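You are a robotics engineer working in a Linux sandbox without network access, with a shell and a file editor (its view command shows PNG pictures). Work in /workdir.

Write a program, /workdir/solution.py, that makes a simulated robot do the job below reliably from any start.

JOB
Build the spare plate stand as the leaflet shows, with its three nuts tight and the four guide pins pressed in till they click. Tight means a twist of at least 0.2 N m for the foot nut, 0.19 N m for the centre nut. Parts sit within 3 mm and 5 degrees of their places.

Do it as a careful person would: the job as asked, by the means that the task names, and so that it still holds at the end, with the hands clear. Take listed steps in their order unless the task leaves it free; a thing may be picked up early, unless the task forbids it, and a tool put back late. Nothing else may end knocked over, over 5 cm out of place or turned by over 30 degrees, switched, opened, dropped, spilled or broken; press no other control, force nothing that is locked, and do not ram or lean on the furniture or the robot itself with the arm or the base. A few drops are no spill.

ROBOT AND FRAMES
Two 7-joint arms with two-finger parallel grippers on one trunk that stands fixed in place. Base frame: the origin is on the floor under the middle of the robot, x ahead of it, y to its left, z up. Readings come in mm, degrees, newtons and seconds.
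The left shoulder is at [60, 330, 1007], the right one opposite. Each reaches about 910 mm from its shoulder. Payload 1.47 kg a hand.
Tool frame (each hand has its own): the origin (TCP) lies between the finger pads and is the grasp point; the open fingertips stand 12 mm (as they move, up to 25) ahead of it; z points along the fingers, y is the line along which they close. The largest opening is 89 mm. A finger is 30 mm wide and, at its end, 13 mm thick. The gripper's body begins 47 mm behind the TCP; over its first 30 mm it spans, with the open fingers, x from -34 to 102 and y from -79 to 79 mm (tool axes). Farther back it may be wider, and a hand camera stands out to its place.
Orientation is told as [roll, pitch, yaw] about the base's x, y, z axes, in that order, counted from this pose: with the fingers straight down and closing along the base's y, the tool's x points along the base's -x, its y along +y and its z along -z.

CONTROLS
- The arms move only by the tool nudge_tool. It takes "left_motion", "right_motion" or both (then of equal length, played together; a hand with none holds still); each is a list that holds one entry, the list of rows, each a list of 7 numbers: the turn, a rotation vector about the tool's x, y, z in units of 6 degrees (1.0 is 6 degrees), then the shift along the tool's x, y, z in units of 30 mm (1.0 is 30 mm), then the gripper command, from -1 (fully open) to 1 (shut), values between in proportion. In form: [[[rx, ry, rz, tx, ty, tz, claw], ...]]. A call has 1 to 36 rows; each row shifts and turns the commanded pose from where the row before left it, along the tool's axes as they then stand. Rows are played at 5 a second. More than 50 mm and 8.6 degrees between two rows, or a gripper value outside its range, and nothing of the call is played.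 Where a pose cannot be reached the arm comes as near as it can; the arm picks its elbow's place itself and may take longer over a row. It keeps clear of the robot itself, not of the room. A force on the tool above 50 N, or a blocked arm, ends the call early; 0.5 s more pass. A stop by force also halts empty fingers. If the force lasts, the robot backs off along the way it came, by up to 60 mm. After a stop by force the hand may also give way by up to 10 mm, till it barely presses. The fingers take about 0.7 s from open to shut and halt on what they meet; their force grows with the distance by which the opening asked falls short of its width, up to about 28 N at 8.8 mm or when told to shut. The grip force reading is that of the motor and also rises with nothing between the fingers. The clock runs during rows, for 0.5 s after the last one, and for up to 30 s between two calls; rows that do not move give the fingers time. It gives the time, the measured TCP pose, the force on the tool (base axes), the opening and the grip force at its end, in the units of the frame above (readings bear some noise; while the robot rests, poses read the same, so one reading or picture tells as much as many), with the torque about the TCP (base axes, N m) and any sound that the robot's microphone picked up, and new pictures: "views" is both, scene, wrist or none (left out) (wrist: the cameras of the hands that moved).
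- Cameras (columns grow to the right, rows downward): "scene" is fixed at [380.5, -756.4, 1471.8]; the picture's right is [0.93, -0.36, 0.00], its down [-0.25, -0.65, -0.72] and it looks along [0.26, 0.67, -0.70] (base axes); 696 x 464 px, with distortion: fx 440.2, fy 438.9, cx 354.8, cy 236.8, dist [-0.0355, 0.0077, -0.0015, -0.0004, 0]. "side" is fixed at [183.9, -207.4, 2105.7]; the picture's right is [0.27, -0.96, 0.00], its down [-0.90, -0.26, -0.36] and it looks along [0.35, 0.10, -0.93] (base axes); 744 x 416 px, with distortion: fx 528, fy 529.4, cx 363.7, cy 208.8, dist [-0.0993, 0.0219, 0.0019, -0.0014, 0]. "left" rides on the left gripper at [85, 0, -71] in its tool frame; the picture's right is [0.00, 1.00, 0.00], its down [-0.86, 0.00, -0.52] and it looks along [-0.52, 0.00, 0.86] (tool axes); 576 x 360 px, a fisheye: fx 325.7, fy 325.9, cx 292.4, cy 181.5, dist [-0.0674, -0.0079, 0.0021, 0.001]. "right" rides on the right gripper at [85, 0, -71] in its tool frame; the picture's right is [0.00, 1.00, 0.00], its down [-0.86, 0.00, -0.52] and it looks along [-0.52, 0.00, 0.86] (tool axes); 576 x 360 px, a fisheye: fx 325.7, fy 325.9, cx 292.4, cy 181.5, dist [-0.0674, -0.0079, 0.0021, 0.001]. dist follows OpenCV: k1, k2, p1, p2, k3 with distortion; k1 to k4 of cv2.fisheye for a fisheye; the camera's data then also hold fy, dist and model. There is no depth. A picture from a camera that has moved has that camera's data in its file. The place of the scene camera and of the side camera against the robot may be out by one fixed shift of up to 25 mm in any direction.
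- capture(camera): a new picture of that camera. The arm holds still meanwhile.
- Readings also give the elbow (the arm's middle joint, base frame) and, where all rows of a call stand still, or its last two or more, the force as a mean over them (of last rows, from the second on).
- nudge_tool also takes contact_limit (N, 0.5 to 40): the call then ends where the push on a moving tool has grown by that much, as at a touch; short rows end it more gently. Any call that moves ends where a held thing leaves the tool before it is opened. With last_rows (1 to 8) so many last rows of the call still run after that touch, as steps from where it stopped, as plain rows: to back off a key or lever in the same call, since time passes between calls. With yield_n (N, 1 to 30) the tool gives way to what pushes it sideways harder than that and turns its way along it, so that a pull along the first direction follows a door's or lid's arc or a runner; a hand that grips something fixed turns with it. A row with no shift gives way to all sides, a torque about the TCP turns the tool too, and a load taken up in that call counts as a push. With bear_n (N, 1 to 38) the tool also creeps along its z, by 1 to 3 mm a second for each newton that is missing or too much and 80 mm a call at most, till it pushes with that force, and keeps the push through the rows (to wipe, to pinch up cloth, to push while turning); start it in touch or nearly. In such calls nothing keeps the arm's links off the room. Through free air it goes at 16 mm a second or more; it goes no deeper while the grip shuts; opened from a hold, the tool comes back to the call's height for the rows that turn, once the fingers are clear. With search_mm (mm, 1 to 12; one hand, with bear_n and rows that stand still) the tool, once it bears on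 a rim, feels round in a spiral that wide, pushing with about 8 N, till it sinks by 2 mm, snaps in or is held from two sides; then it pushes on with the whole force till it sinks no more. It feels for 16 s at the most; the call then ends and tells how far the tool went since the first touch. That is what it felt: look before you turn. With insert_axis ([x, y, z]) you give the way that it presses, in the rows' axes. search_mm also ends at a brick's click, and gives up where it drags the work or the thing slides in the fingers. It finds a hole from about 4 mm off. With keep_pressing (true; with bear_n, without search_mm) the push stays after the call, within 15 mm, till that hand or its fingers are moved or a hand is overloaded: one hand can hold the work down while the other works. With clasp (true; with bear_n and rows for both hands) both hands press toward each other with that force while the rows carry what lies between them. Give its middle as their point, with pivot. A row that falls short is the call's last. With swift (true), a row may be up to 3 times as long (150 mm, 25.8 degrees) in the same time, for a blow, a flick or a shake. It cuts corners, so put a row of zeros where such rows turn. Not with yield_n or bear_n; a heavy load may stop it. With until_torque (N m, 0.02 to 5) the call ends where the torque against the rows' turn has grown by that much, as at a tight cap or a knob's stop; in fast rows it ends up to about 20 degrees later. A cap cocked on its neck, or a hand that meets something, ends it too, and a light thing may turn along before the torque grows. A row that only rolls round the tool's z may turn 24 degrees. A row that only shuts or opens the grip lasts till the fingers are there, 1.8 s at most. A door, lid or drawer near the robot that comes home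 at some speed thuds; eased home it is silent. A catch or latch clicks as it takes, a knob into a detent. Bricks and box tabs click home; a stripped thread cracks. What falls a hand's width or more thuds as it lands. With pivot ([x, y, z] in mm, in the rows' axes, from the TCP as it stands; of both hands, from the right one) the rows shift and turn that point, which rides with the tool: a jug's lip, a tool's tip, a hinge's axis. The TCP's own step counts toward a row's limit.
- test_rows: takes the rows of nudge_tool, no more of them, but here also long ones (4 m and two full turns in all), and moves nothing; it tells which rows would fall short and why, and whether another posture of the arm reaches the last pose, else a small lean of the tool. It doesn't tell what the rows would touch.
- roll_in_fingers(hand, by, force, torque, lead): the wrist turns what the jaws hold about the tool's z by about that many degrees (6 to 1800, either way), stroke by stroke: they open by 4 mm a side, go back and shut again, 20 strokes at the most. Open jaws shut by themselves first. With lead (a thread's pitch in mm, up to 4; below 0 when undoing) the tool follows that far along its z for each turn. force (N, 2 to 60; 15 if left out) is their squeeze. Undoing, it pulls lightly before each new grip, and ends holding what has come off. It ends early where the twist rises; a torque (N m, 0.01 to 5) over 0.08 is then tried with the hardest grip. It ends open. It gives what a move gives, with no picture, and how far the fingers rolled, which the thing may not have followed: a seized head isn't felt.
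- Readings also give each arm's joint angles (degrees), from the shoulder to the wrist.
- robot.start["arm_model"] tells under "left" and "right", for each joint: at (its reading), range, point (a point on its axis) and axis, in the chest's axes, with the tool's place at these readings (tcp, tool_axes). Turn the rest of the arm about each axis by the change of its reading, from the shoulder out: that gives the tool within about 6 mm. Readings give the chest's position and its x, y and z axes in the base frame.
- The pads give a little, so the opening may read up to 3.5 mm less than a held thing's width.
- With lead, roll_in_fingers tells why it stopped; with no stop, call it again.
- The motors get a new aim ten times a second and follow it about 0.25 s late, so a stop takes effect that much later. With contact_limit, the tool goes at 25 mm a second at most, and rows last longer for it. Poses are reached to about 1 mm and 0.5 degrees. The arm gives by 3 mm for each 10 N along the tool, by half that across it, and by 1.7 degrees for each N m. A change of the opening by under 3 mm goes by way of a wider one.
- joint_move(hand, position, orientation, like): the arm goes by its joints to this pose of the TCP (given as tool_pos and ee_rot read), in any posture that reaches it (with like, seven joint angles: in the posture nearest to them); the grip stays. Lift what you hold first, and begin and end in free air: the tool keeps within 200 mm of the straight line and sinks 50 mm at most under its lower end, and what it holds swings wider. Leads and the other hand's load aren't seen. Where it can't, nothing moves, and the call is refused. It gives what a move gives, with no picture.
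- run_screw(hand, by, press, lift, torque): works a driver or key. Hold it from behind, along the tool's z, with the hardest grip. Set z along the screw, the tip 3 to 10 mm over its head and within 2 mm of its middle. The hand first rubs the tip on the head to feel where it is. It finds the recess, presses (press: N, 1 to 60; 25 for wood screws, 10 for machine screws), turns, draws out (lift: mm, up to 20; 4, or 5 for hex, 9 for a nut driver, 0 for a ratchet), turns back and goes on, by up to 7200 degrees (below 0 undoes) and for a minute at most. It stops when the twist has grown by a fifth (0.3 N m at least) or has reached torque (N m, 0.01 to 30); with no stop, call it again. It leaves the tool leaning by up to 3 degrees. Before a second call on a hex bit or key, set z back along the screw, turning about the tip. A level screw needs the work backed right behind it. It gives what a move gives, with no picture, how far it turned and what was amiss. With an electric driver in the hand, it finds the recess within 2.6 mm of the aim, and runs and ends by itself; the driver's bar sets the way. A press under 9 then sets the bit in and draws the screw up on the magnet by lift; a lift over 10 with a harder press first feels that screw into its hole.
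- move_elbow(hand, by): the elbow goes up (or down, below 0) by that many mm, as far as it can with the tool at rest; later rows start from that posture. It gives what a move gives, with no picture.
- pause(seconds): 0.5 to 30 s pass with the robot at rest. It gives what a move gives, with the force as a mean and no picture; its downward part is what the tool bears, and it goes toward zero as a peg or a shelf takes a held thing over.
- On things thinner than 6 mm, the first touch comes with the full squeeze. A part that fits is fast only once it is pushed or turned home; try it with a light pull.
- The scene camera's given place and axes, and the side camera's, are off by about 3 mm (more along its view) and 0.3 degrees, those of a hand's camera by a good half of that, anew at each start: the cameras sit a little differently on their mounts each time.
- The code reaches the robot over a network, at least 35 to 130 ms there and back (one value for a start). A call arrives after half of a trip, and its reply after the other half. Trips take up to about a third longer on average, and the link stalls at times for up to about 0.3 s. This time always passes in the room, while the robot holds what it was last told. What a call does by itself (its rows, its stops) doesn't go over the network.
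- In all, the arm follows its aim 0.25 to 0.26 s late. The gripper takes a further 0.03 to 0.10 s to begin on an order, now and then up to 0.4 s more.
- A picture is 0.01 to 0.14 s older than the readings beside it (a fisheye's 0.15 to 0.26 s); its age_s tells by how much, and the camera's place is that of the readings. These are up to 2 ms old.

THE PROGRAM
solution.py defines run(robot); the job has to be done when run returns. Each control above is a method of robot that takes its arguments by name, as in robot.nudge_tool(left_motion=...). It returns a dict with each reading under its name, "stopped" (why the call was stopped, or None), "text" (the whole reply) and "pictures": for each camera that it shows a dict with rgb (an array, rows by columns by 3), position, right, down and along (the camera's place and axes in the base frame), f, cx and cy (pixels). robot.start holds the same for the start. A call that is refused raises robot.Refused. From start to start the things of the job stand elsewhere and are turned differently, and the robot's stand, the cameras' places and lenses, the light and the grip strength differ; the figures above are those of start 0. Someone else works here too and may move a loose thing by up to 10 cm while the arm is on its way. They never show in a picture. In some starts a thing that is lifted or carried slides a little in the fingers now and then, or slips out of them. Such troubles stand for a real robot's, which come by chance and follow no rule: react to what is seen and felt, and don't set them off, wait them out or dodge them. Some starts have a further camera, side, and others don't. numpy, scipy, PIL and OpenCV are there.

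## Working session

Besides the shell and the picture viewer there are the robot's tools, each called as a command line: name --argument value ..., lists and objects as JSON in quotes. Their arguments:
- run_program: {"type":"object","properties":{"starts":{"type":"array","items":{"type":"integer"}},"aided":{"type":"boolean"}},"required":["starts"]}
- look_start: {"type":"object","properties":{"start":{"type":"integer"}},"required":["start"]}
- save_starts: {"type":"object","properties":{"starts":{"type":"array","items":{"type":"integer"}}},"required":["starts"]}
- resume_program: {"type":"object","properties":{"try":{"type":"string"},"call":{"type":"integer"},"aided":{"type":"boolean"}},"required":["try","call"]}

Start 0 reads:
time: 0.0
left_tool_pos: [407.8, 218.9, 1081.4]
left_ee_rot: [0.0, 0.0, 0.0]
left_ft_force: [-0.2, -0.5, 0.1]
left_torque: [-0.01, 0.02, 0.05]
left_gripper_width: 88.9
left_finger_force: 0.1
left_joint angles: [36.8, -22.9, -15.2, 119.7, -5.9, 82.5, -156.5]
left_elbow: [12.4, 379.8, 1296.5]
right_tool_pos: [373.0, -119.1, 1081.0]
right_ee_rot: [0.0, 0.0, 0.0]
right_ft_force: [-0.1, 0.3, -0.5]
right_torque: [-0.01, 0.02, 0.01]
right_gripper_width: 88.5
right_finger_force: 0.1
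right_joint angles: [61.2, -21.4, -22.1, 117.8, -8.0, 82.3, -138.4]
right_elbow: [49.4, -392.4, 1295.9]
chest position: [-0.1, -0.1, 1007.0]
chest axes: [[1.0, 0.0004, 0.0], [-0.0004, 1.0, 0.0], [0.0, 0.0, 1.0]]
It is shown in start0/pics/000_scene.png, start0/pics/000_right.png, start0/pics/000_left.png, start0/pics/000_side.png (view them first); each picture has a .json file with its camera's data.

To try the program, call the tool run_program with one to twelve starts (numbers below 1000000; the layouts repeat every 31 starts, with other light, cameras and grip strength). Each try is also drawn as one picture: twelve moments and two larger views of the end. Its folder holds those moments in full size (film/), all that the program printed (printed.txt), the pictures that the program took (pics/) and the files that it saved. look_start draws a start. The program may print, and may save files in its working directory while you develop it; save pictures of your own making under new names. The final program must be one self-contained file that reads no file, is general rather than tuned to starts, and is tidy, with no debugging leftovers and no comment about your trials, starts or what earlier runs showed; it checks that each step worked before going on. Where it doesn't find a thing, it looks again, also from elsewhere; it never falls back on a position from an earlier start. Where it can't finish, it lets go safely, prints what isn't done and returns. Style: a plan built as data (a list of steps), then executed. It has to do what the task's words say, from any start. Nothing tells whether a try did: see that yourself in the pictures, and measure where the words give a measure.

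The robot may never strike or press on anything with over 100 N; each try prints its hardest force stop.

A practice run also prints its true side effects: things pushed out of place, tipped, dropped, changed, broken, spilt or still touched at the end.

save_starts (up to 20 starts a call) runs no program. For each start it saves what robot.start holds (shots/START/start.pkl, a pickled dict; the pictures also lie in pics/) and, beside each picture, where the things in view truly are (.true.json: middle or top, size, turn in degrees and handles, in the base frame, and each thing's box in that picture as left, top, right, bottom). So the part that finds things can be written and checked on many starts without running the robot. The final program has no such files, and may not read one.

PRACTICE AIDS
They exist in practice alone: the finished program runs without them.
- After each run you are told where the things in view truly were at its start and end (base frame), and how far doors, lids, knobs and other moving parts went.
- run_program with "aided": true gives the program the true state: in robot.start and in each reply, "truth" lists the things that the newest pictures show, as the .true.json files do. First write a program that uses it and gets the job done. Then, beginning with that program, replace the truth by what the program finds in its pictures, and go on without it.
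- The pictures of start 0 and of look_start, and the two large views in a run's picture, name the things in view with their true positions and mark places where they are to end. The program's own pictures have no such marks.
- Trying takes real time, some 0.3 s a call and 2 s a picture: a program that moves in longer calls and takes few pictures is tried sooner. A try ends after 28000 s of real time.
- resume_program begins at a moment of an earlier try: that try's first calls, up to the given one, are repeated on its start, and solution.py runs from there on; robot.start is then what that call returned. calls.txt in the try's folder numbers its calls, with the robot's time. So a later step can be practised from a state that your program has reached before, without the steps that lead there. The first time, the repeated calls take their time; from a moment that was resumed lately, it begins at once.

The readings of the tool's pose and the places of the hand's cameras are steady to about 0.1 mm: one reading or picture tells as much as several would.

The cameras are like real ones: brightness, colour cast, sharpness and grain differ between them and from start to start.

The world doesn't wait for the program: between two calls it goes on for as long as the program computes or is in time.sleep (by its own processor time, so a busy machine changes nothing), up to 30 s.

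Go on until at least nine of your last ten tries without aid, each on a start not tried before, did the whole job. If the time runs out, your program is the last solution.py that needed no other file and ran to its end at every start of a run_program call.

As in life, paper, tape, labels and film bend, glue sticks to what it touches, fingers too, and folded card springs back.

```bash
cd /workdir; ls -laR . | head -50; cat start0/pics/*.json; nproc; free -g; python3 -V
```

```text
.:
total 16
drwxr-xr-x  4 agent agent 4096 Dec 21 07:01 .
drwxr-xr-x 22 root  root  4096 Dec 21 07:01 ..
drwxr-xr-x  2 agent agent 4096 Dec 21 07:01 pics
drwxr-xr-x  3 agent agent 4096 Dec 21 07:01 start0

./pics:
total 8
drwxr-xr-x 2 agent agent 4096 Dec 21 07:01 .
drwxr-xr-x 4 agent agent 4096 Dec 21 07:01 ..

./start0:
total 12
drwxr-xr-x 3 agent agent 4096 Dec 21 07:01 .
drwxr-xr-x 4 agent agent 4096 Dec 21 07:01 ..
drwxr-xr-x 2 agent agent 4096 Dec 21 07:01 pics

./start0/pics:
total 1348
drwxr-xr-x 2 agent agent   4096 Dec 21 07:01 .
drwxr-xr-x 3 agent agent   4096 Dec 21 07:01 ..
-rw-r--r-- 1 agent agent    269 Jan  1  1970 000_left.json
-rw-r--r-- 1 agent agent 283137 Jan  1  1970 000_left.png
-rw-r--r-- 1 agent agent    270 Jan  1  1970 000_right.json
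-rw-r--r-- 1 agent agent 251147 Jan  1  1970 000_right.png
-rw-r--r-- 1 agent agent    274 Jan  1  1970 000_scene.json
-rw-r--r-- 1 agent agent 424672 Jan  1  1970 000_scene.png
-rw-r--r-- 1 agent agent    274 Jan  1  1970 000_side.json
-rw-r--r-- 1 agent agent 387267 Jan  1  1970 000_side.png
{"position": [322.5, 219.1, 1152.4], "right": [-0.0019, 1.0, 0.0009], "down": [0.8561, 0.0012, 0.5167], "along": [0.5167, 0.0017, -0.8561], "f": 325.7, "cx": 292.4, "cy": 181.5, "fy": 325.9, "dist": [-0.0674, -0.0079, 0.0021, 0.001], "model": "fisheye", "age_s": 0.225}{"position": [288.1, -119.3, 1151.2], "right": [-0.0019, 1.0, 0.0006], "down": [0.8562, 0.0013, 0.5166], "along": [0.5166, 0.0015, -0.8562], "f": 325.7, "cx": 292.4, "cy": 181.5, "fy": 325.9, "dist": [-0.0674, -0.0079, 0.0021, 0.001], "model": "fisheye", "age_s": 0.236}{"position": [380.5, -756.4, 1471.8], "right": [0.933, -0.3599, 0.0], "down": [-0.2507, -0.65, -0.7174], "along": [0.2582, 0.6694, -0.6966], "f": 440.2, "cx": 354.8, "cy": 236.8, "fy": 438.9, "dist": [-0.0355, 0.0077, -0.0015, -0.0004, 0], "model": "radial", "age_s": 0.067}{"position": [183.9, -207.4, 2105.7], "right": [0.274, -0.9617, 0.0], "down": [-0.8973, -0.2556, -0.3599], "along": [0.3462, 0.0986, -0.933], "f": 528.0, "cx": 363.7, "cy": 208.8, "fy": 529.4, "dist": [-0.0993, 0.0219, 0.0019, -0.0014, 0], "model": "radial", "age_s": 0.092}2
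               total        used        free      shared  buff/cache   available
Mem:               3           0           3           0           0           3
Swap:              0           0           0
Python 3.13.15
```

View /workdir/start0/pics/000_scene.png

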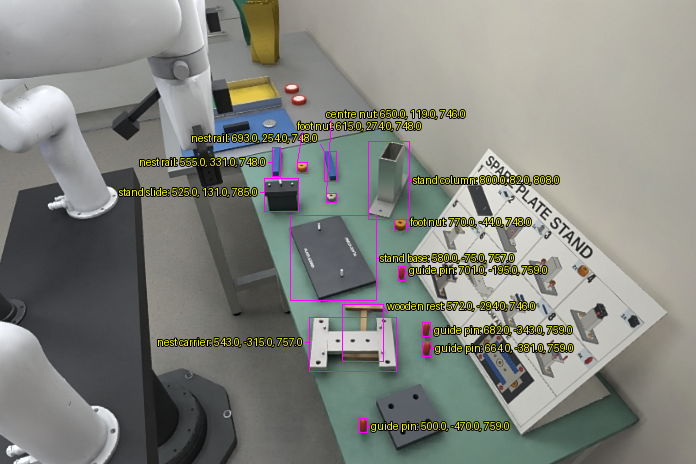

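View /workdir/start0/pics/000_right.png

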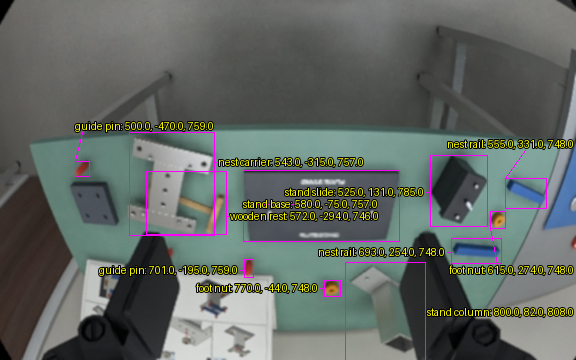

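View /workdir/start0/pics/000_left.png

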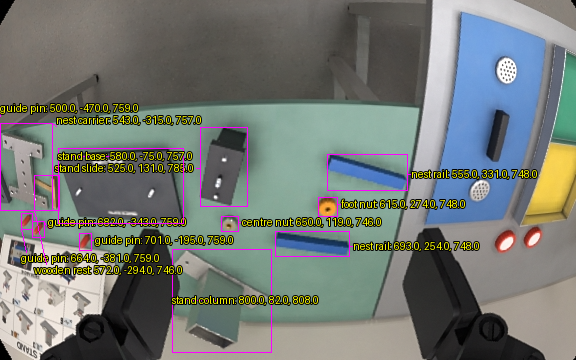

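View /workdir/start0/pics/000_side.png

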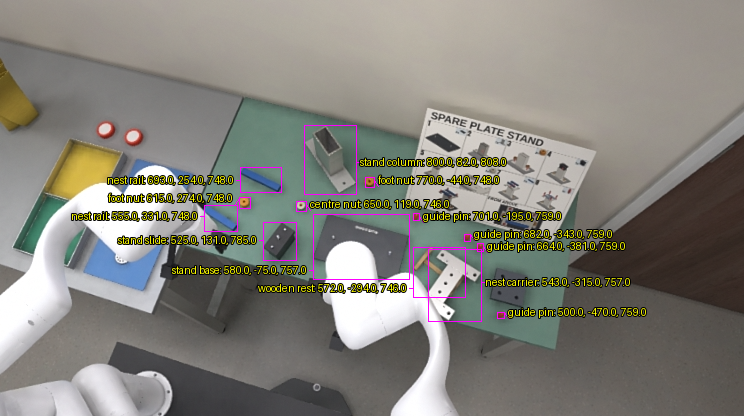

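save_starts --starts '[0,1,2,3,4,5,6,7,8,9,10,11,12,13,14,15]'

```text
shots/0: start.pkl, pics/000_scene.true.json, pics/000_right.true.json, pics/000_left.true.json, pics/000_side.true.json
shots/1: start.pkl, pics/000_scene.true.json, pics/000_right.true.json, pics/000_left.true.json, pics/000_side.true.json
shots/2: start.pkl, pics/000_scene.true.json, pics/000_right.true.json, pics/000_left.true.json, pics/000_side.true.json
shots/3: start.pkl, pics/000_scene.true.json, pics/000_right.true.json, pics/000_left.true.json, pics/000_side.true.json
shots/4: start.pkl, pics/000_scene.true.json, pics/000_right.true.json, pics/000_left.true.json, pics/000_side.true.json
shots/5: start.pkl, pics/000_scene.true.json, pics/000_right.true.json, pics/000_left.true.json, pics/000_side.true.json
shots/6: start.pkl, pics/000_scene.true.json, pics/000_right.true.json, pics/000_left.true.json, pics/000_side.true.json
shots/7: start.pkl, pics/000_scene.true.json, pics/000_right.true.json, pics/000_left.true.json, pics/000_side.true.json
shots/8: start.pkl, pics/000_scene.true.json, pics/000_right.true.json, pics/000_left.true.json, pics/000_side.true.json
shots/9: start.pkl, pics/000_scene.true.json, pics/000_right.true.json, pics/000_left.true.json, pics/000_side.true.json
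shots/10: start.pkl, pics/000_scene.true.json, pics/000_right.true.json, pics/000_left.true.json, pics/000_side.true.json
shots/11: start.pkl, pics/000_scene.true.json, pics/000_right.true.json, pics/000_left.true.json, pics/000_side.true.json
shots/12: start.pkl, pics/000_scene.true.json, pics/000_right.true.json, pics/000_left.true.json, pics/000_side.true.json
shots/13: start.pkl, pics/000_scene.true.json, pics/000_right.true.json, pics/000_left.true.json, pics/000_side.true.json
shots/14: start.pkl, pics/000_scene.true.json, pics/000_right.true.json, pics/000_left.true.json, pics/000_side.true.json
shots/15: start.pkl, pics/000_scene.true.json, pics/000_right.true.json, pics/000_left.true.json, pics/000_side.true.json
```

save_starts --starts '[16,17,18,19,20,21,22,23,24,25,26,27,28,29,30]'

```text
shots/16: start.pkl, pics/000_scene.true.json, pics/000_right.true.json, pics/000_left.true.json, pics/000_side.true.json
shots/17: start.pkl, pics/000_scene.true.json, pics/000_right.true.json, pics/000_left.true.json, pics/000_side.true.json
shots/18: start.pkl, pics/000_scene.true.json, pics/000_right.true.json, pics/000_left.true.json, pics/000_side.true.json
shots/19: start.pkl, pics/000_scene.true.json, pics/000_right.true.json, pics/000_left.true.json, pics/000_side.true.json
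shots/20: start.pkl, pics/000_scene.true.json, pics/000_right.true.json, pics/000_left.true.json, pics/000_side.true.json
shots/21: start.pkl, pics/000_scene.true.json, pics/000_right.true.json, pics/000_left.true.json, pics/000_side.true.json
shots/22: start.pkl, pics/000_scene.true.json, pics/000_right.true.json, pics/000_left.true.json, pics/000_side.true.json
shots/23: start.pkl, pics/000_scene.true.json, pics/000_right.true.json, pics/000_left.true.json, pics/000_side.true.json
shots/24: start.pkl, pics/000_scene.true.json, pics/000_right.true.json, pics/000_left.true.json, pics/000_side.true.json
shots/25: start.pkl, pics/000_scene.true.json, pics/000_right.true.json, pics/000_left.true.json, pics/000_side.true.json
shots/26: start.pkl, pics/000_scene.true.json, pics/000_right.true.json, pics/000_left.true.json, pics/000_side.true.json
shots/27: start.pkl, pics/000_scene.true.json, pics/000_right.true.json, pics/000_left.true.json, pics/000_side.true.json
shots/28: start.pkl, pics/000_scene.true.json, pics/000_right.true.json, pics/000_left.true.json, pics/000_side.true.json
shots/29: start.pkl, pics/000_scene.true.json, pics/000_right.true.json, pics/000_left.true.json, pics/000_side.true.json
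shots/30: start.pkl, pics/000_scene.true.json, pics/000_right.true.json, pics/000_left.true.json, pics/000_side.true.json
```

```bash
cd /workdir; ls -R shots/0; cat shots/0/pics/000_scene.true.json; python3 -c "
import pickle
s=pickle.load(open('shots/0/start.pkl','rb'))
for k,v in s.items():
    if k=='pictures':
        for c,p in v.items(): print(c,{a:(b.shape if a=='rgb' else b) for a,b in p.items()})
    else: print(k,':',repr(v))
"; pip list 2>/dev/null
```

```text
shots/0:
pics
start.pkl

shots/0/pics:
000_left.json
000_left.png
000_left.true.json
000_right.json
000_right.png
000_right.true.json
000_scene.json
000_scene.png
000_scene.true.json
000_side.json
000_side.png
000_side.true.json
{"time_s": 0.0, "things": [{"name": "stand column", "centre": [800.0, 82.0, 808.0], "size": [190.0, 56.0, 136.0], "yaw": 49.0, "tilt": 0, "foot_top_z": [740.0, 876.0], "box": [368, 141, 409, 219]}, {"name": "stand slide", "centre": [525.0, 131.0, 785.0], "size": [81.0, 43.0, 91.0], "yaw": 162.0, "tilt": 0, "foot_top_z": [740.0, 831.0], "box": [264, 178, 298, 211]}, {"name": "nest carrier", "centre": [543.0, -315.0, 757.0], "size": [154.0, 120.0, 17.0], "yaw": 159.0, "tilt": 9, "foot_top_z": [740.0, 775.0], "box": [309, 317, 396, 371]}, {"name": "nest rail", "centre": [693.0, 254.0, 748.0], "size": [122.0, 18.0, 16.0], "yaw": -101.0, "tilt": 0, "foot_top_z": [740.0, 756.0], "box": [324, 151, 336, 181]}, {"name": "nest rail", "centre": [555.0, 331.0, 748.0], "size": [122.0, 18.0, 16.0], "yaw": -107.0, "tilt": 0, "foot_top_z": [740.0, 756.0], "box": [272, 147, 280, 176]}, {"name": "foot nut", "centre": [770.0, -44.0, 748.0], "size": [28.0, 28.0, 16.0], "yaw": 28.0, "tilt": 0, "foot_top_z": [740.0, 756.0], "box": [394, 219, 406, 231]}, {"name": "foot nut", "centre": [615.0, 274.0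, 748.0], "size": [28.0, 28.0, 16.0], "yaw": 13.0, "tilt": 0, "foot_top_z": [740.0, 756.0], "box": [297, 162, 307, 173]}, {"name": "centre nut", "centre": [650.0, 119.0, 746.0], "size": [26.0, 26.0, 13.0], "yaw": -31.0, "tilt": 0, "foot_top_z": [740.0, 753.0], "box": [326, 193, 336, 202]}, {"name": "guide pin", "centre": [682.0, -343.0, 759.0], "size": [14.0, 14.0, 39.0], "yaw": -19.0, "tilt": 0, "foot_top_z": [740.0, 779.0], "box": [422, 322, 430, 336]}, {"name": "guide pin", "centre": [701.0, -195.0, 759.0], "size": [14.0, 14.0, 39.0], "yaw": 42.0, "tilt": 0, "foot_top_z": [740.0, 779.0], "box": [398, 266, 405, 280]}, {"name": "guide pin", "centre": [500.0, -470.0, 759.0], "size": [14.0, 14.0, 39.0], "yaw": -7.0, "tilt": 0, "foot_top_z": [740.0, 779.0], "box": [359, 418, 367, 432]}, {"name": "guide pin", "centre": [664.0, -381.0, 759.0], "size": [14.0, 14.0, 39.0], "yaw": 179.0, "tilt": 0, "foot_top_z": [740.0, 779.0], "box": [422, 341, 431, 356]}, {"name": "stand base", "centre": [580.0, -75.0, 757.0], "size": [230.0, 130.0, 34.0], "yaw": -90.0, "tilt": 0, "foot_top_z": [740.0, 774.0], "box": [290, 215, 376, 300]}, {"name": "wooden rest", "centre": [572.0, -294.0, 746.0], "size": [122.0, 76.0, 12.0], "yaw": -114.0, "tilt": 0, "foot_top_z": [740.0, 752.0], "box": [342, 304, 383, 361]}]}stopped : None
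text : 'time: 0.0\nleft_tool_pos: [407.8, 218.9, 1081.4]\nleft_ee_rot: [0.0, 0.0, 0.0]\nleft_ft_force: [-0.2, -0.5, 0.1]\nleft_torque: [-0.01, 0.02, 0.05]\nleft_gripper_width: 88.9\nleft_finger_force: 0.1\nleft_joint angles: [36.8, -22.9, -15.2, 119.7, -5.9, 82.5, -156.5]\nleft_elbow: [12.4, 379.8, 1296.5]\nright_tool_pos: [373.0, -119.1, 1081.0]\nright_ee_rot: [0.0, 0.0, 0.0]\nright_ft_force: [-0.1, 0.3, -0.5]\nright_torque: [-0.01, 0.02, 0.01]\nright_gripper_width: 88.5\nright_finger_force: 0.1\nright_joint angles: [61.2, -21.4, -22.1, 117.8, -8.0, 82.3, -138.4]\nright_elbow: [49.4, -392.4, 1295.9]\nchest position: [-0.1, -0.1, 1007.0]\nchest axes: [[1.0, 0.0004, 0.0], [-0.0004, 1.0, 0.0], [0.0, 0.0, 1.0]]'
time : 0.0
left_tool_pos : [407.8, 218.9, 1081.4]
left_ee_rot : [0.0, 0.0, 0.0]
left_ft_force : [-0.2, -0.5, 0.1]
left_torque : [-0.01, 0.02, 0.05]
left_gripper_width : 88.9
left_finger_force : 0.1
left_joint angles : [36.8, -22.9, -15.2, 119.7, -5.9, 82.5, -156.5]
left_elbow : [12.4, 379.8, 1296.5]
right_tool_pos : [373.0, -119.1, 1081.0]
right_ee_rot : [0.0, 0.0, 0.0]
right_ft_force : [-0.1, 0.3, -0.5]
right_torque : [-0.01, 0.02, 0.01]
right_gripper_width : 88.5
right_finger_force : 0.1
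right_joint angles : [61.2, -21.4, -22.1, 117.8, -8.0, 82.3, -138.4]
right_elbow : [49.4, -392.4, 1295.9]
chest position : [-0.1, -0.1, 1007.0]
chest axes : [[1.0, 0.0004, 0.0], [-0.0004, 1.0, 0.0], [0.0, 0.0, 1.0]]
scene {'position': array([ 380.5, -756.4, 1471.8]), 'right': array([ 0.933 , -0.3599,  0.    ]), 'down': array([-0.2507, -0.65  , -0.7174]), 'along': array([ 0.2582,  0.6694, -0.6966]), 'f': 440.2, 'cx': 354.8, 'cy': 236.8, 'fy': 438.9, 'dist': array([-0.0355,  0.0077, -0.0015, -0.0004,  0.    ]), 'model': 'radial', 'age_s': 0.067, 'rgb': (464, 696, 3)}
right {'position': array([ 288.1, -119.3, 1151.2]), 'right': array([-1.9e-03,  1.0e+00,  6.0e-04]), 'down': array([0.8562, 0.0013, 0.5166]), 'along': array([ 0.5166,  0.0015, -0.8562]), 'f': 325.7, 'cx': 292.4, 'cy': 181.5, 'fy': 325.9, 'dist': array([-0.0674, -0.0079,  0.0021,  0.001 ]), 'model': 'fisheye', 'age_s': 0.236, 'rgb': (360, 576, 3)}
left {'position': array([ 322.5,  219.1, 1152.4]), 'right': array([-1.9e-03,  1.0e+00,  9.0e-04]), 'down': array([0.8561, 0.0012, 0.5167]), 'along': array([ 0.5167,  0.0017, -0.8561]), 'f': 325.7, 'cx': 292.4, 'cy': 181.5, 'fy': 325.9, 'dist': array([-0.0674, -0.0079,  0.0021,  0.001 ]), 'model': 'fisheye', 'age_s': 0.225, 'rgb': (360, 576, 3)}
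side {'position': array([ 183.9, -207.4, 2105.7]), 'right': array([ 0.274 , -0.9617,  0.    ]), 'down': array([-0.8973, -0.2556, -0.3599]), 'along': array([ 0.3462,  0.0986, -0.933 ]), 'f': 528.0, 'cx': 363.7, 'cy': 208.8, 'fy': 529.4, 'dist': array([-0.0993,  0.0219,  0.0019, -0.0014,  0.    ]), 'model': 'radial', 'age_s': 0.092, 'rgb': (416, 744, 3)}
arm_model : {'left': {'at': [36.81, -22.89, -15.21, 119.74, -5.91, 82.47, -156.45], 'range': [[-175.0, 175.0], [-116.0, 118.0], [-175.0, 175.0], [-3.0, 181.0], [-175.0, 175.0], [-95.0, 178.0], [-175.0, 175.0]], 'point': [[60.0, 330.0, 0.0], [60.0, 330.0, 0.0], [-31.3, 398.3, 269.9], [14.4, 381.4, 289.6], [338.1, 249.1, 321.1], [338.1, 249.1, 321.1], [407.8, 218.8, 224.2]], 'axis': [[0.0, 0.0, -1.0], [0.5992, 0.8006, 0.0], [0.3115, -0.2331, -0.9212], [0.3846, 0.9174, -0.1021], [-0.909, 0.3957, 0.1311], [0.3991, 0.9169, 0.0], [0.0, 0.0, 1.0]], 'slides': [False, False, False, False, False, False, False], 'tcp': [407.8, 218.8, 74.4], 'tool_axes': [[-1.0, -0.0005, 0.0], [-0.0005, 1.0, 0.0], [0.0, 0.0, -1.0]]}, 'right': {'at': [61.22, -21.45, -22.1, 117.77, -7.98, 82.31, -138.42], 'range': [[-175.0, 175.0], [-116.0, 118.0], [-175.0, 175.0], [-3.0, 181.0], [-175.0, 175.0], [-95.0, 178.0], [-175.0, 175.0]], 'point': [[60.0, -330.0, 0.0], [60.0, -330.0, 0.0], [8.4, -423.9, 272.7], [47.5, -393.7, 290.5], [316.2, -169.6, 320.7], [316.2, -169.6, 320.7], [373.0, -119.1, 223.7]], 'axis': [[0.0, 0.0, 1.0], [-0.8765, 0.4814, 0.0], [-0.176, -0.3205, 0.9308], [-0.6436, 0.7529, 0.1375], [0.7411, 0.6579, -0.1339], [-0.6639, 0.7478, 0.0], [0.0, 0.0, -1.0]], 'slides': [False, False, False, False, False, False, False], 'tcp': [373.0, -119.1, 73.9], 'tool_axes': [[-1.0, -0.0004, 0.0], [-0.0004, 1.0, 0.0], [0.0, 0.0, -1.0]]}}
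```

```bash
cd /workdir; python3 -c "
import cv2, numpy, scipy, PIL
print(cv2.__version__, numpy.__version__, scipy.__version__, PIL.__version__)
import numpy as np
ims=[]
for s in range(31):
    im=cv2.imread(f'shots/{s}/pics/000_scene.png'); print(s, im.shape, end='; ')
    im=cv2.resize(im,(640,440))
    cv2.putText(im,str(s),(5,25),0,1,(0,0,255),2)
    ims.append(im)
ims.append(ims[0]*0);ims.append(ims[0]*0);ims.append(ims[0]*0);ims.append(ims[0]*0);ims.append(ims[0]*0)
for k in range(4):
    g=np.vstack([np.hstack(ims[k*9+r*3:k*9+r*3+3]) for r in range(3)])
    cv2.imwrite(f'/tmp/m{k}.png',g)
"; which gcc g++ cc; python3 -c "import numba" ; python3 -c "import torch"; python3 -c "import matplotlib"; python3 -c "import sklearn"
```

```text
4.12.0 2.3.5 1.16.1 12.3.0
0 (464, 696, 3); 1 (464, 696, 3); 2 (464, 696, 3); 3 (464, 696, 3); 4 (464, 696, 3); 5 (464, 696, 3); 6 (464, 696, 3); 7 (464, 696, 3); 8 (464, 696, 3); 9 (464, 696, 3); 10 (464, 696, 3); 11 (464, 696, 3); 12 (464, 696, 3); 13 (464, 696, 3); 14 (464, 696, 3); 15 (464, 696, 3); 16 (464, 696, 3); 17 (464, 696, 3); 18 (464, 696, 3); 19 (464, 696, 3); 20 (464, 696, 3); 21 (464, 696, 3); 22 (464, 696, 3); 23 (464, 696, 3); 24 (464, 696, 3); 25 (464, 696, 3); 26 (464, 696, 3); 27 (464, 696, 3); 28 (464, 696, 3); 29 (464, 696, 3); 30 (464, 696, 3); which: no gcc in (/usr/local/sbin:/usr/local/bin:/usr/sbin:/usr/bin:/sbin:/bin)
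which: no g++ in (/usr/local/sbin:/usr/local/bin:/usr/sbin:/usr/bin:/sbin:/bin)
which: no cc in (/usr/local/sbin:/usr/local/bin:/usr/sbin:/usr/bin:/sbin:/bin)
Traceback (most recent call last):
  File "<string>", line 1, in <module>
    import numba
ModuleNotFoundError: No module named 'numba'
Traceback (most recent call last):
  File "<string>", line 1, in <module>
    import torch
ModuleNotFoundError: No module named 'torch'
Traceback (most recent call last):
  File "<string>", line 1, in <module>
    import matplotlib
ModuleNotFoundError: No module named 'matplotlib'
Traceback (most recent call last):
  File "<string>", line 1, in <module>
    import sklearn
ModuleNotFoundError: No module named 'sklearn'
```

View /tmp/m0.png

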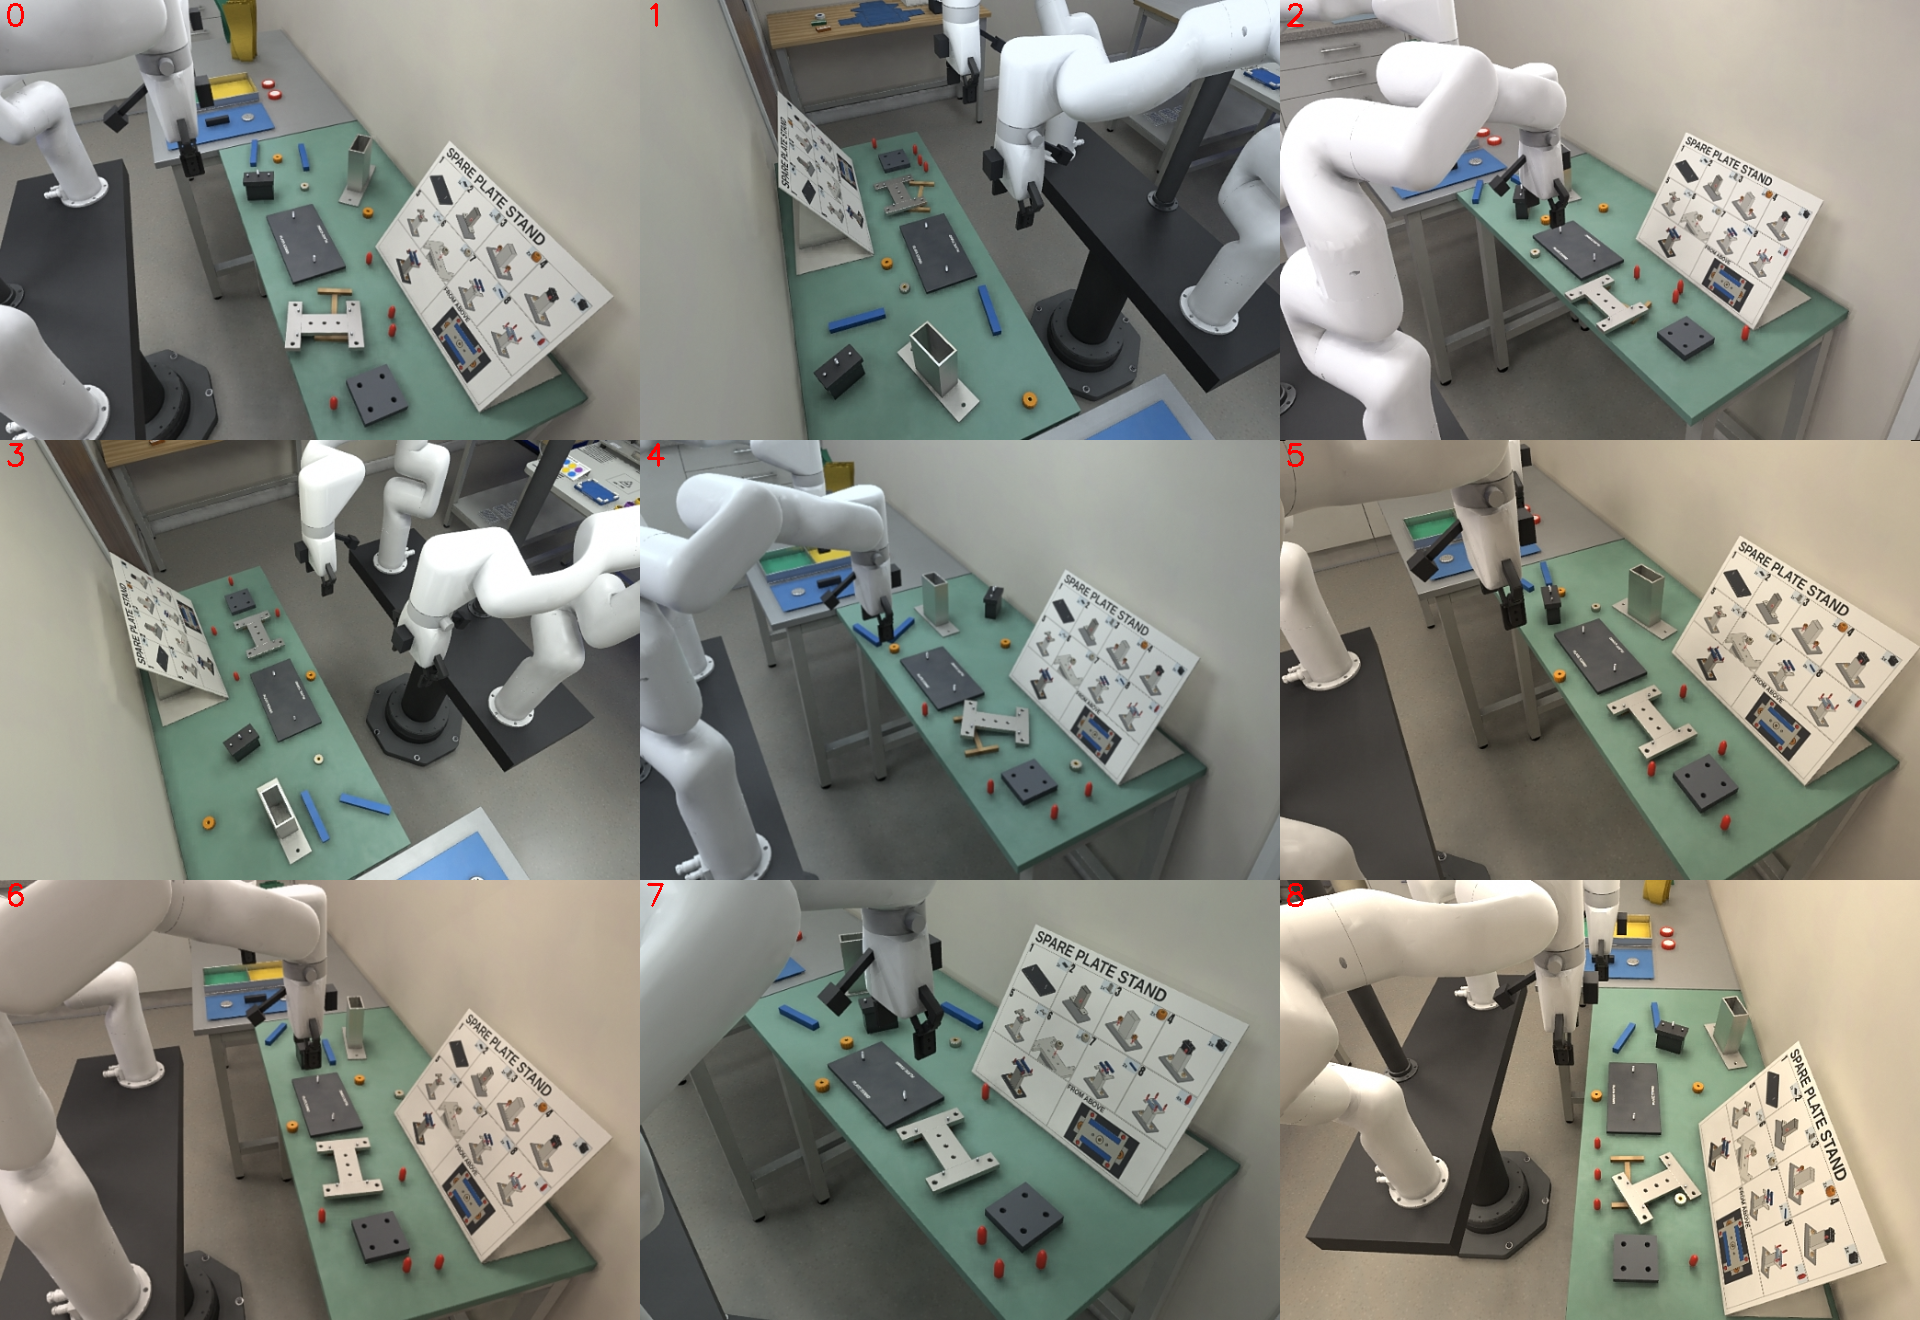

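View /tmp/m1.png

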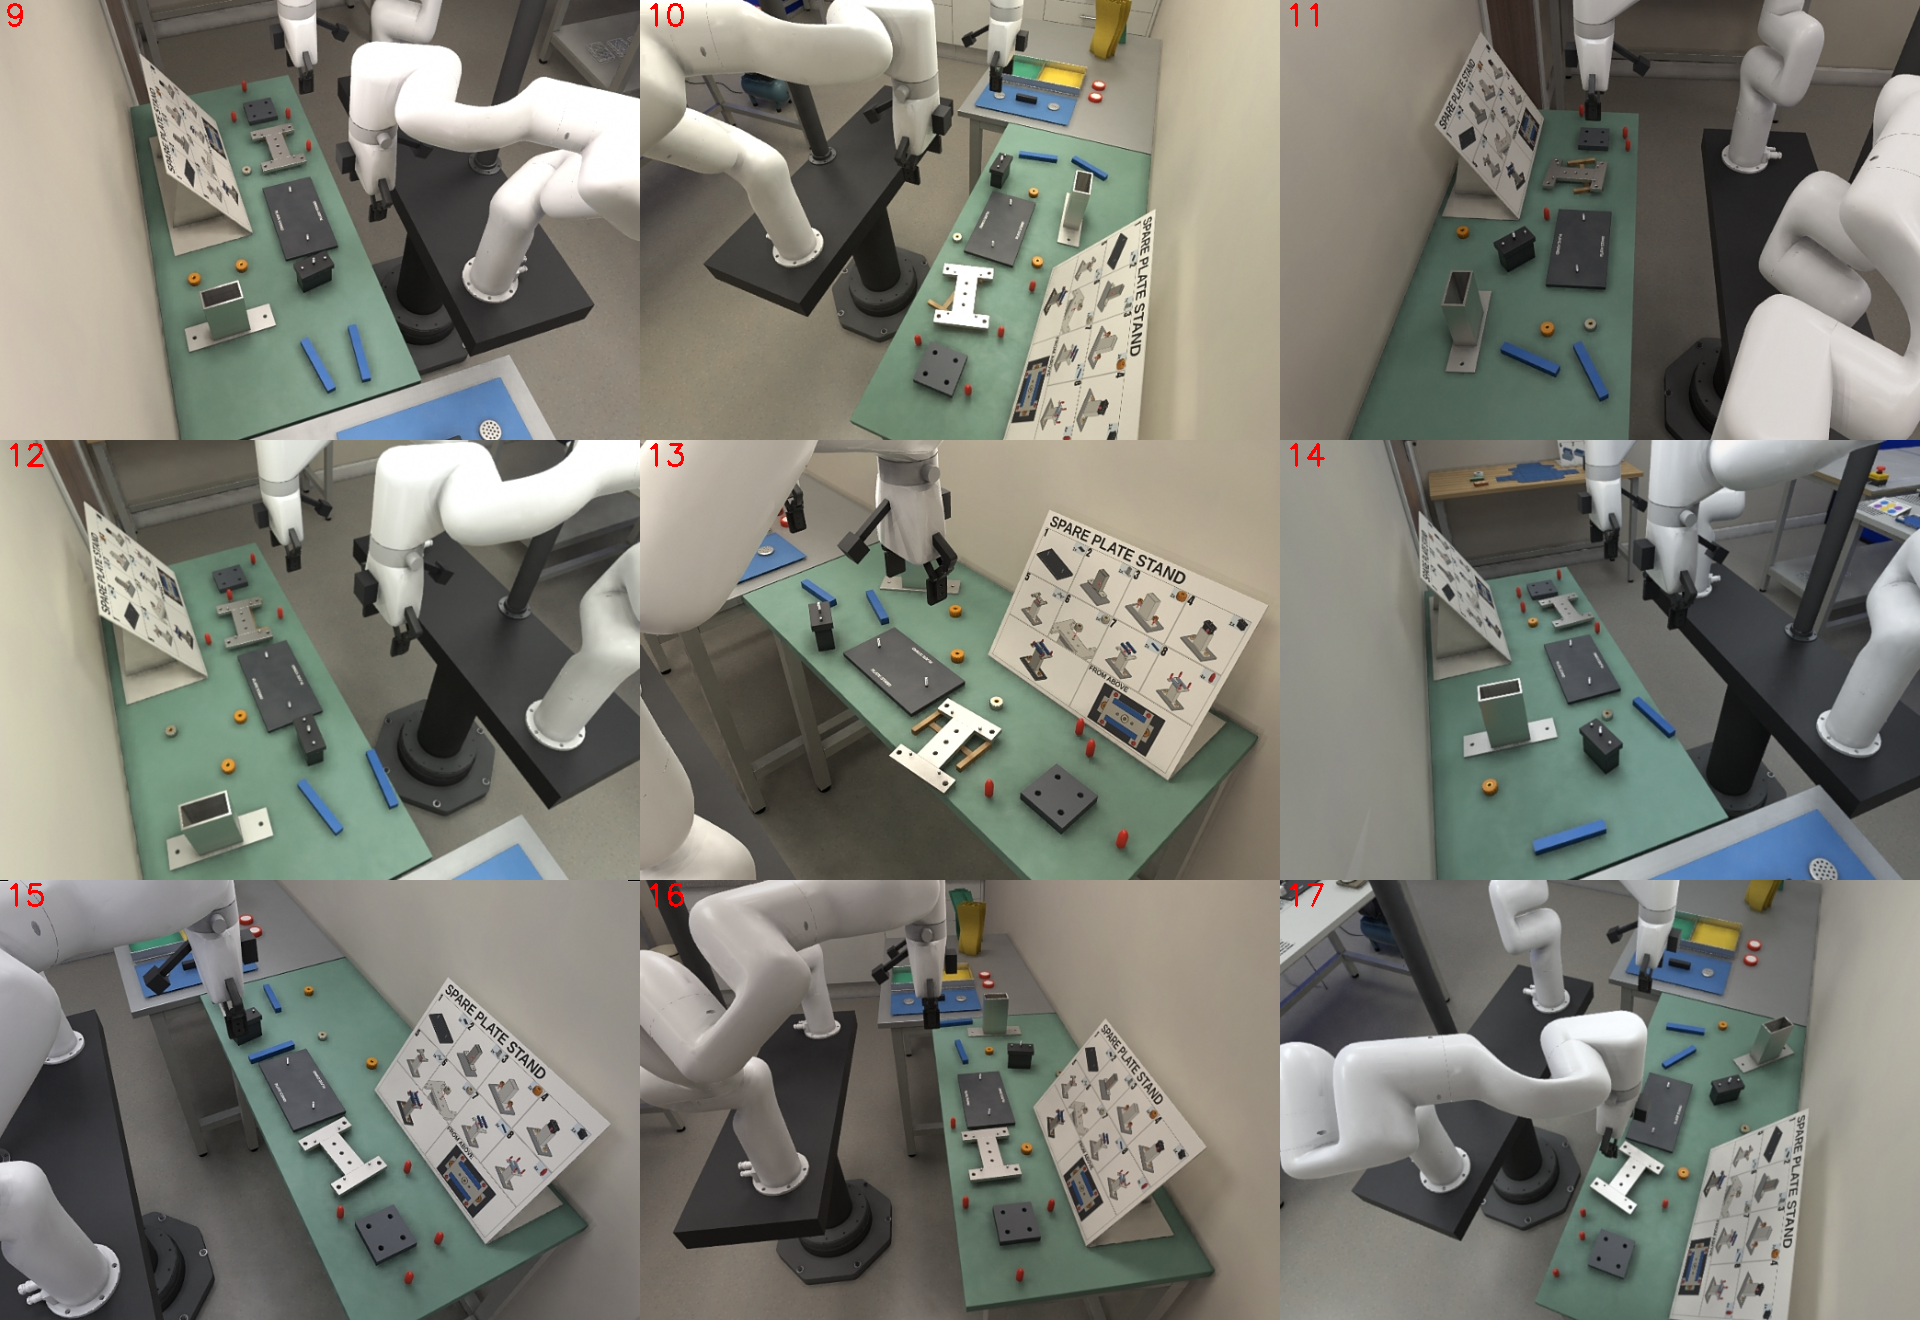

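```bash
cd /workdir; cat > tt.py <<'E'
import json,glob,pickle
def truth(s):
    T={}
    for f in glob.glob(f'shots/{s}/pics/*.true.json'):
        for t in json.load(open(f))['things']:
            T[(t['name'],tuple(t['centre']))]=t
    return sorted(T.values(),key=lambda t:t['name'])
if __name__=='__main__':
  ab={'stand column':'col','stand slide':'sl','nest carrier':'car','nest rail':'rail','foot nut':'fn','centre nut':'cn','guide pin':'p','stand base':'B','wooden rest':'wr'}
  for s in range(31):
    st=pickle.load(open(f'shots/{s}/start.pkl','rb'))
    print(s,len(st['pictures']),' '.join(f"{ab.get(t['name'],t['name'])}({t['centre'][0]:.0f},{t['centre'][1]:.0f}"+(f",{t['yaw']:.0f}" if ab.get(t['name']) not in('p','fn','cn') else '')+(f",z{t['centre'][2]:.0f}" if ab.get(t['name']) in('B','car') else '')+(f",T{t['tilt']}" if t['tilt'] else '')+")" for t in truth(s)))
E
python3 tt.py
```

```text
0 4 cn(650,119) fn(770,-44) fn(615,274) p(682,-343) p(701,-195) p(500,-470) p(664,-381) car(543,-315,159,z757,T9) rail(693,254,-101) rail(555,331,-107) B(580,-75,-90,z757) col(800,82,49) sl(525,131,162) wr(572,-294,-114)
1 4 cn(688,6) fn(540,347) fn(708,-79) p(506,-435) p(620,-580) p(500,-395) p(503,-495) car(609,-315,91,z755,T5) rail(528,136,82) rail(809,50,-4) parts holder(580,-480,-90) B(580,-75,-90,z757) col(688,232,-69) sl(860,172,-156) wr(556,-288,-115)
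2 4 cn(533,120) fn(637,240) fn(806,199) p(725,-211) p(729,-403) p(692,-230) p(679,-109) car(557,-149,-90,z760) rail(555,503,-123) rail(693,463,-82) parts holder(630,-330,-90) B(630,75,-90,z757) col(775,385,82) sl(611,322,55) wr(590,-158,-72)
3 4 cn(617,229) fn(532,-7) fn(916,255) p(733,-94) p(631,-475) p(535,-267) p(746,-286) car(620,-215,-90,z760) rail(562,378,-41) rail(683,348,-89) parts holder(630,-380,-90) B(630,25,-90,z757) col(754,321,-86) sl(778,118,-166) wr(620,-215,-90)
4 4 cn(744,-440) fn(574,148) fn(856,20) p(716,-515) p(533,-136) p(548,-413) p(623,-527) car(660,-248,146,z757,T6) rail(533,251,103) rail(629,227,-145) B(630,-25,-90,z757) col(746,236,-88) sl(917,188,44) tin lid(530,588,-90) wr(605,-251,-105)
5 4 cn(713,241) fn(660,352) fn(516,49) p(723,-136) p(700,-293) p(556,-265) p(605,-413) car(620,-165,-90,z760) rail(580,467,104) rail(662,459,-105) B(630,75,-90,z757) col(804,143,-78) sl(598,270,-107) wr(620,-165,-90)
6 4 cn(728,59) fn(645,144) fn(431,4) p(609,-412) p(624,-211) p(553,-403) p(435,-268) leaflet(784,-215,-90) car(520,-156,-97,z760) rail(465,447,54) rail(600,303,87) parts holder(530,-330,-90) B(530,75,-90,z757) col(692,344,79) sl(519,277,91) wr(520,-156,-97)
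7 4 cn(772,-6) fn(585,136) fn(479,39) p(543,-505) p(503,-424) p(707,-186) p(487,-479) leaflet(834,-315,-90) car(566,-251,-100,z760) rail(546,296,105) rail(845,67,-83) parts holder(580,-430,-90) B(580,-25,-90,z757) col(735,328,-22) sl(681,152,162) wr(566,-251,-100)
8 4 cn(626,-356) fn(698,-42) fn(436,-78) p(450,-309) p(452,-378) p(639,-486) p(446,-230) car(577,-330,31,z757,T6) rail(506,146,66) rail(603,243,-87) parts holder(530,-480,-90) B(530,-75,-90,z757) col(795,130,-77) sl(636,116,-22) wr(517,-316,-87)
9 4 cn(519,-166) fn(597,123) fn(708,125) p(510,-368) p(358,-333) p(452,-490) p(339,-191) leaflet(652,-170,-88) car(420,-215,-90,z760) rail(409,407,-95) rail(500,406,-80) parts holder(430,-380,-90) B(430,25,-90,z757) col(654,266,-179) sl(447,210,10) wr(420,-215,-90)
10 4 cn(433,-155) fn(648,-154) fn(578,79) p(621,-366) p(598,-502) p(655,-233) p(464,-447) car(516,-309,104,z760) rail(550,242,-171) rail(712,249,155) parts holder(530,-480,-90) B(530,-75,-90,z757) col(702,26,94) sl(468,102,87) wr(491,-303,-102)
11 4 cn(440,232) fn(762,-1) fn(526,249) p(527,-498) p(571,-62) p(383,-342) p(393,-399) car(516,-220,-4,z756,T5) rail(432,333,-60) rail(550,318,159) B(480,25,-90,z757) col(683,257,-88) sl(619,70,-138) steriliser tin(380,852,-90) tin lid(380,638,-90) wr(493,-225,-75)
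12 4 cn(837,1) fn(745,132) fn(688,29) p(499,-227) p(602,-349) p(494,-475) p(697,-215) leaflet(821,-323,-90) car(596,-240,84,z760) rail(471,281,85) rail(608,283,-76) parts holder(580,-430,-90) B(580,-25,-90,z757) col(800,260,-5) sl(576,161,87) wr(570,-258,-98)
13 4 cn(602,-168) fn(735,102) fn(635,-20) p(659,-315) p(455,-303) p(635,-357) p(536,-492) leaflet(784,-265,-90) car(467,-184,-170,z756,T6) rail(542,374,-86) rail(613,234,-108) parts holder(530,-380,-90) B(530,25,-90,z757) col(748,246,132) sl(466,213,-115) wr(486,-175,-87)
14 4 cn(523,102) fn(599,-306) fn(791,197) p(456,-539) p(608,-468) p(439,-199) p(612,-378) leaflet(784,-365,-90) car(495,-324,-85,z760) rail(431,143,106) rail(678,340,-2) parts holder(530,-480,-90) B(530,-75,-90,z757) col(734,87,-4) sl(574,202,108) wr(495,-324,-85)
15 4 cn(706,71) fn(752,269) fn(774,-77) p(660,-533) p(688,-380) p(574,-570) p(521,-411) car(582,-294,-81,z760) rail(562,69,-177) rail(642,284,-93) B(580,-75,-90,z757) col(521,331,-92) sl(524,158,-169) wr(582,-294,-81)
16 4 cn(830,-41) fn(634,109) fn(653,-331) p(479,-230) p(561,-644) p(662,-506) p(481,-475) car(557,-340,-89,z760) rail(545,306,-177) rail(542,117,96) B(580,-125,-90,z757) col(675,238,-3) sl(716,26,-11) tin lid(480,488,-90) wr(557,-340,-89)
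17 4 cn(762,45) fn(633,402) fn(635,-137) p(454,-370) p(430,-463) p(436,-319) p(613,-232) leaflet(783,-254,-90) car(506,-196,-106,z760) rail(523,348,8) rail(533,228,54) parts holder(530,-380,-90) B(530,25,-90,z757) col(777,323,-136) sl(687,129,36) wr(506,-196,-106)
18 4 cn(725,24) fn(652,35) fn(430,-7) p(491,-65) p(630,-352) p(641,-407) p(524,-406) leaflet(779,-241,-91) car(541,-182,-71,z760) rail(508,287,-7) rail(476,460,-52) parts holder(530,-330,-90) B(530,75,-90,z757) col(754,388,-62) sl(676,217,-47) wr(520,-165,-90)
19 4 cn(554,-231) fn(416,-124) fn(743,-49) p(626,-536) p(623,-467) p(615,-357) p(632,-259) leaflet(768,-326,-90) car(456,-315,-95,z760) rail(539,300,167) rail(445,280,95) parts holder(530,-480,-90) B(530,-75,-90,z757) col(715,173,-81) sl(491,119,-143) wr(485,-290,-91)
20 4 cn(425,-227) fn(463,238) fn(670,55) p(614,-306) p(629,-349) p(610,-428) p(457,-451) leaflet(763,-308,-93) car(520,-315,-90,z760) rail(504,338,-173) rail(516,139,-96) B(530,-75,-90,z757) col(626,224,-89) sl(736,214,-21) tin lid(430,538,-90) wr(520,-315,-90)
21 4 cn(636,9) fn(480,59) fn(422,-240) p(435,-198) p(599,-419) p(520,-606) p(622,-276) leaflet(771,-408,-89) car(491,-377,-83,z760) rail(524,161,83) rail(683,246,-110) parts holder(530,-530,-90) B(530,-125,-90,z757) col(703,82,-170) sl(695,-73,37) wr(491,-377,-83)
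22 4 cn(726,-510) fn(540,-283) fn(608,140) p(545,-420) p(519,-380) p(699,-592) p(550,-463) leaflet(884,-415,-90) car(673,-355,34,z755,T4) rail(717,284,-89) rail(552,304,73) parts holder(630,-530,-90) B(630,-125,-90,z757) col(853,200,34) sl(754,19,82) wr(616,-371,-89)
23 4 cn(563,212) fn(592,134) fn(620,-222) p(615,-501) p(433,-446) p(621,-357) p(487,-545) leaflet(763,-275,-91) car(506,-266,-103,z760) rail(698,17,-10) rail(489,328,46) parts holder(530,-430,-90) B(530,-25,-90,z757) col(690,269,83) sl(475,189,-36) wr(506,-266,-103)
24 4 cn(761,104) fn(736,-139) fn(566,174) p(703,-442) p(709,-296) p(592,-515) p(733,-181) car(599,-275,-86,z760) rail(552,382,-49) rail(642,400,-92) parts holder(630,-430,-90) B(630,-25,-90,z757) col(721,280,-74) sl(876,123,-155) tin lid(530,588,-90) wr(599,-275,-86)
25 4 cn(548,-121) fn(659,185) fn(711,104) p(646,-345) p(449,-144) p(537,-474) p(442,-437) leaflet(784,-265,-90) car(576,-244,-176,z757,T7) rail(554,318,-91) rail(604,277,101) parts holder(530,-380,-90) B(530,25,-90,z757) col(742,330,-131) sl(500,224,82) wr(530,-217,-89)
26 4 cn(535,-119) fn(816,-159) fn(658,106) p(697,-572) p(529,-470) p(590,-611) p(547,-346) car(679,-369,-20,z756,T6) rail(760,194,-97) rail(622,260,-61) B(630,-125,-90,z757) col(844,35,-149) sl(582,78,90) tin lid(530,488,-90) wr(616,-381,-92)
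27 4 cn(442,-184) fn(618,365) fn(652,221) p(614,-436) p(582,-507) p(438,-126) p(474,-522) leaflet(784,-315,-90) car(567,-260,-99,z760) rail(463,243,-88) rail(514,313,-96) parts holder(530,-430,-90) B(530,-25,-90,z757) col(723,123,-180) sl(551,198,-8) wr(567,-260,-99)
28 4 cn(589,183) fn(562,287) fn(681,63) p(443,-306) p(547,-480) p(619,-325) p(532,-306) leaflet(773,-268,-91) car(587,-181,-89,z748) rail(559,438,180) rail(785,269,105) parts holder(530,-380,-90) B(530,25,-90,z757) col(660,285,-86) sl(479,254,-101) wr(520,-215,-90)
29 4 cn(613,140) fn(772,7) fn(654,301) p(538,-383) p(730,-411) p(694,-218) p(663,-513) car(570,-258,123,z760) rail(579,380,-122) rail(861,112,-118) parts holder(630,-430,-90) B(630,-25,-90,z757) col(767,215,-90) sl(673,156,80) wr(580,-244,-85)
30 4 cn(331,16) fn(604,94) fn(699,203) p(365,-354) p(487,-492) p(501,-446) p(536,-233) leaflet(672,-293,-90) car(399,-220,-82,z760) rail(446,200,18) rail(389,305,-78) parts holder(430,-380,-90) B(430,25,-90,z757) col(591,362,108) sl(691,55,-79) wr(399,-220,-82)
```

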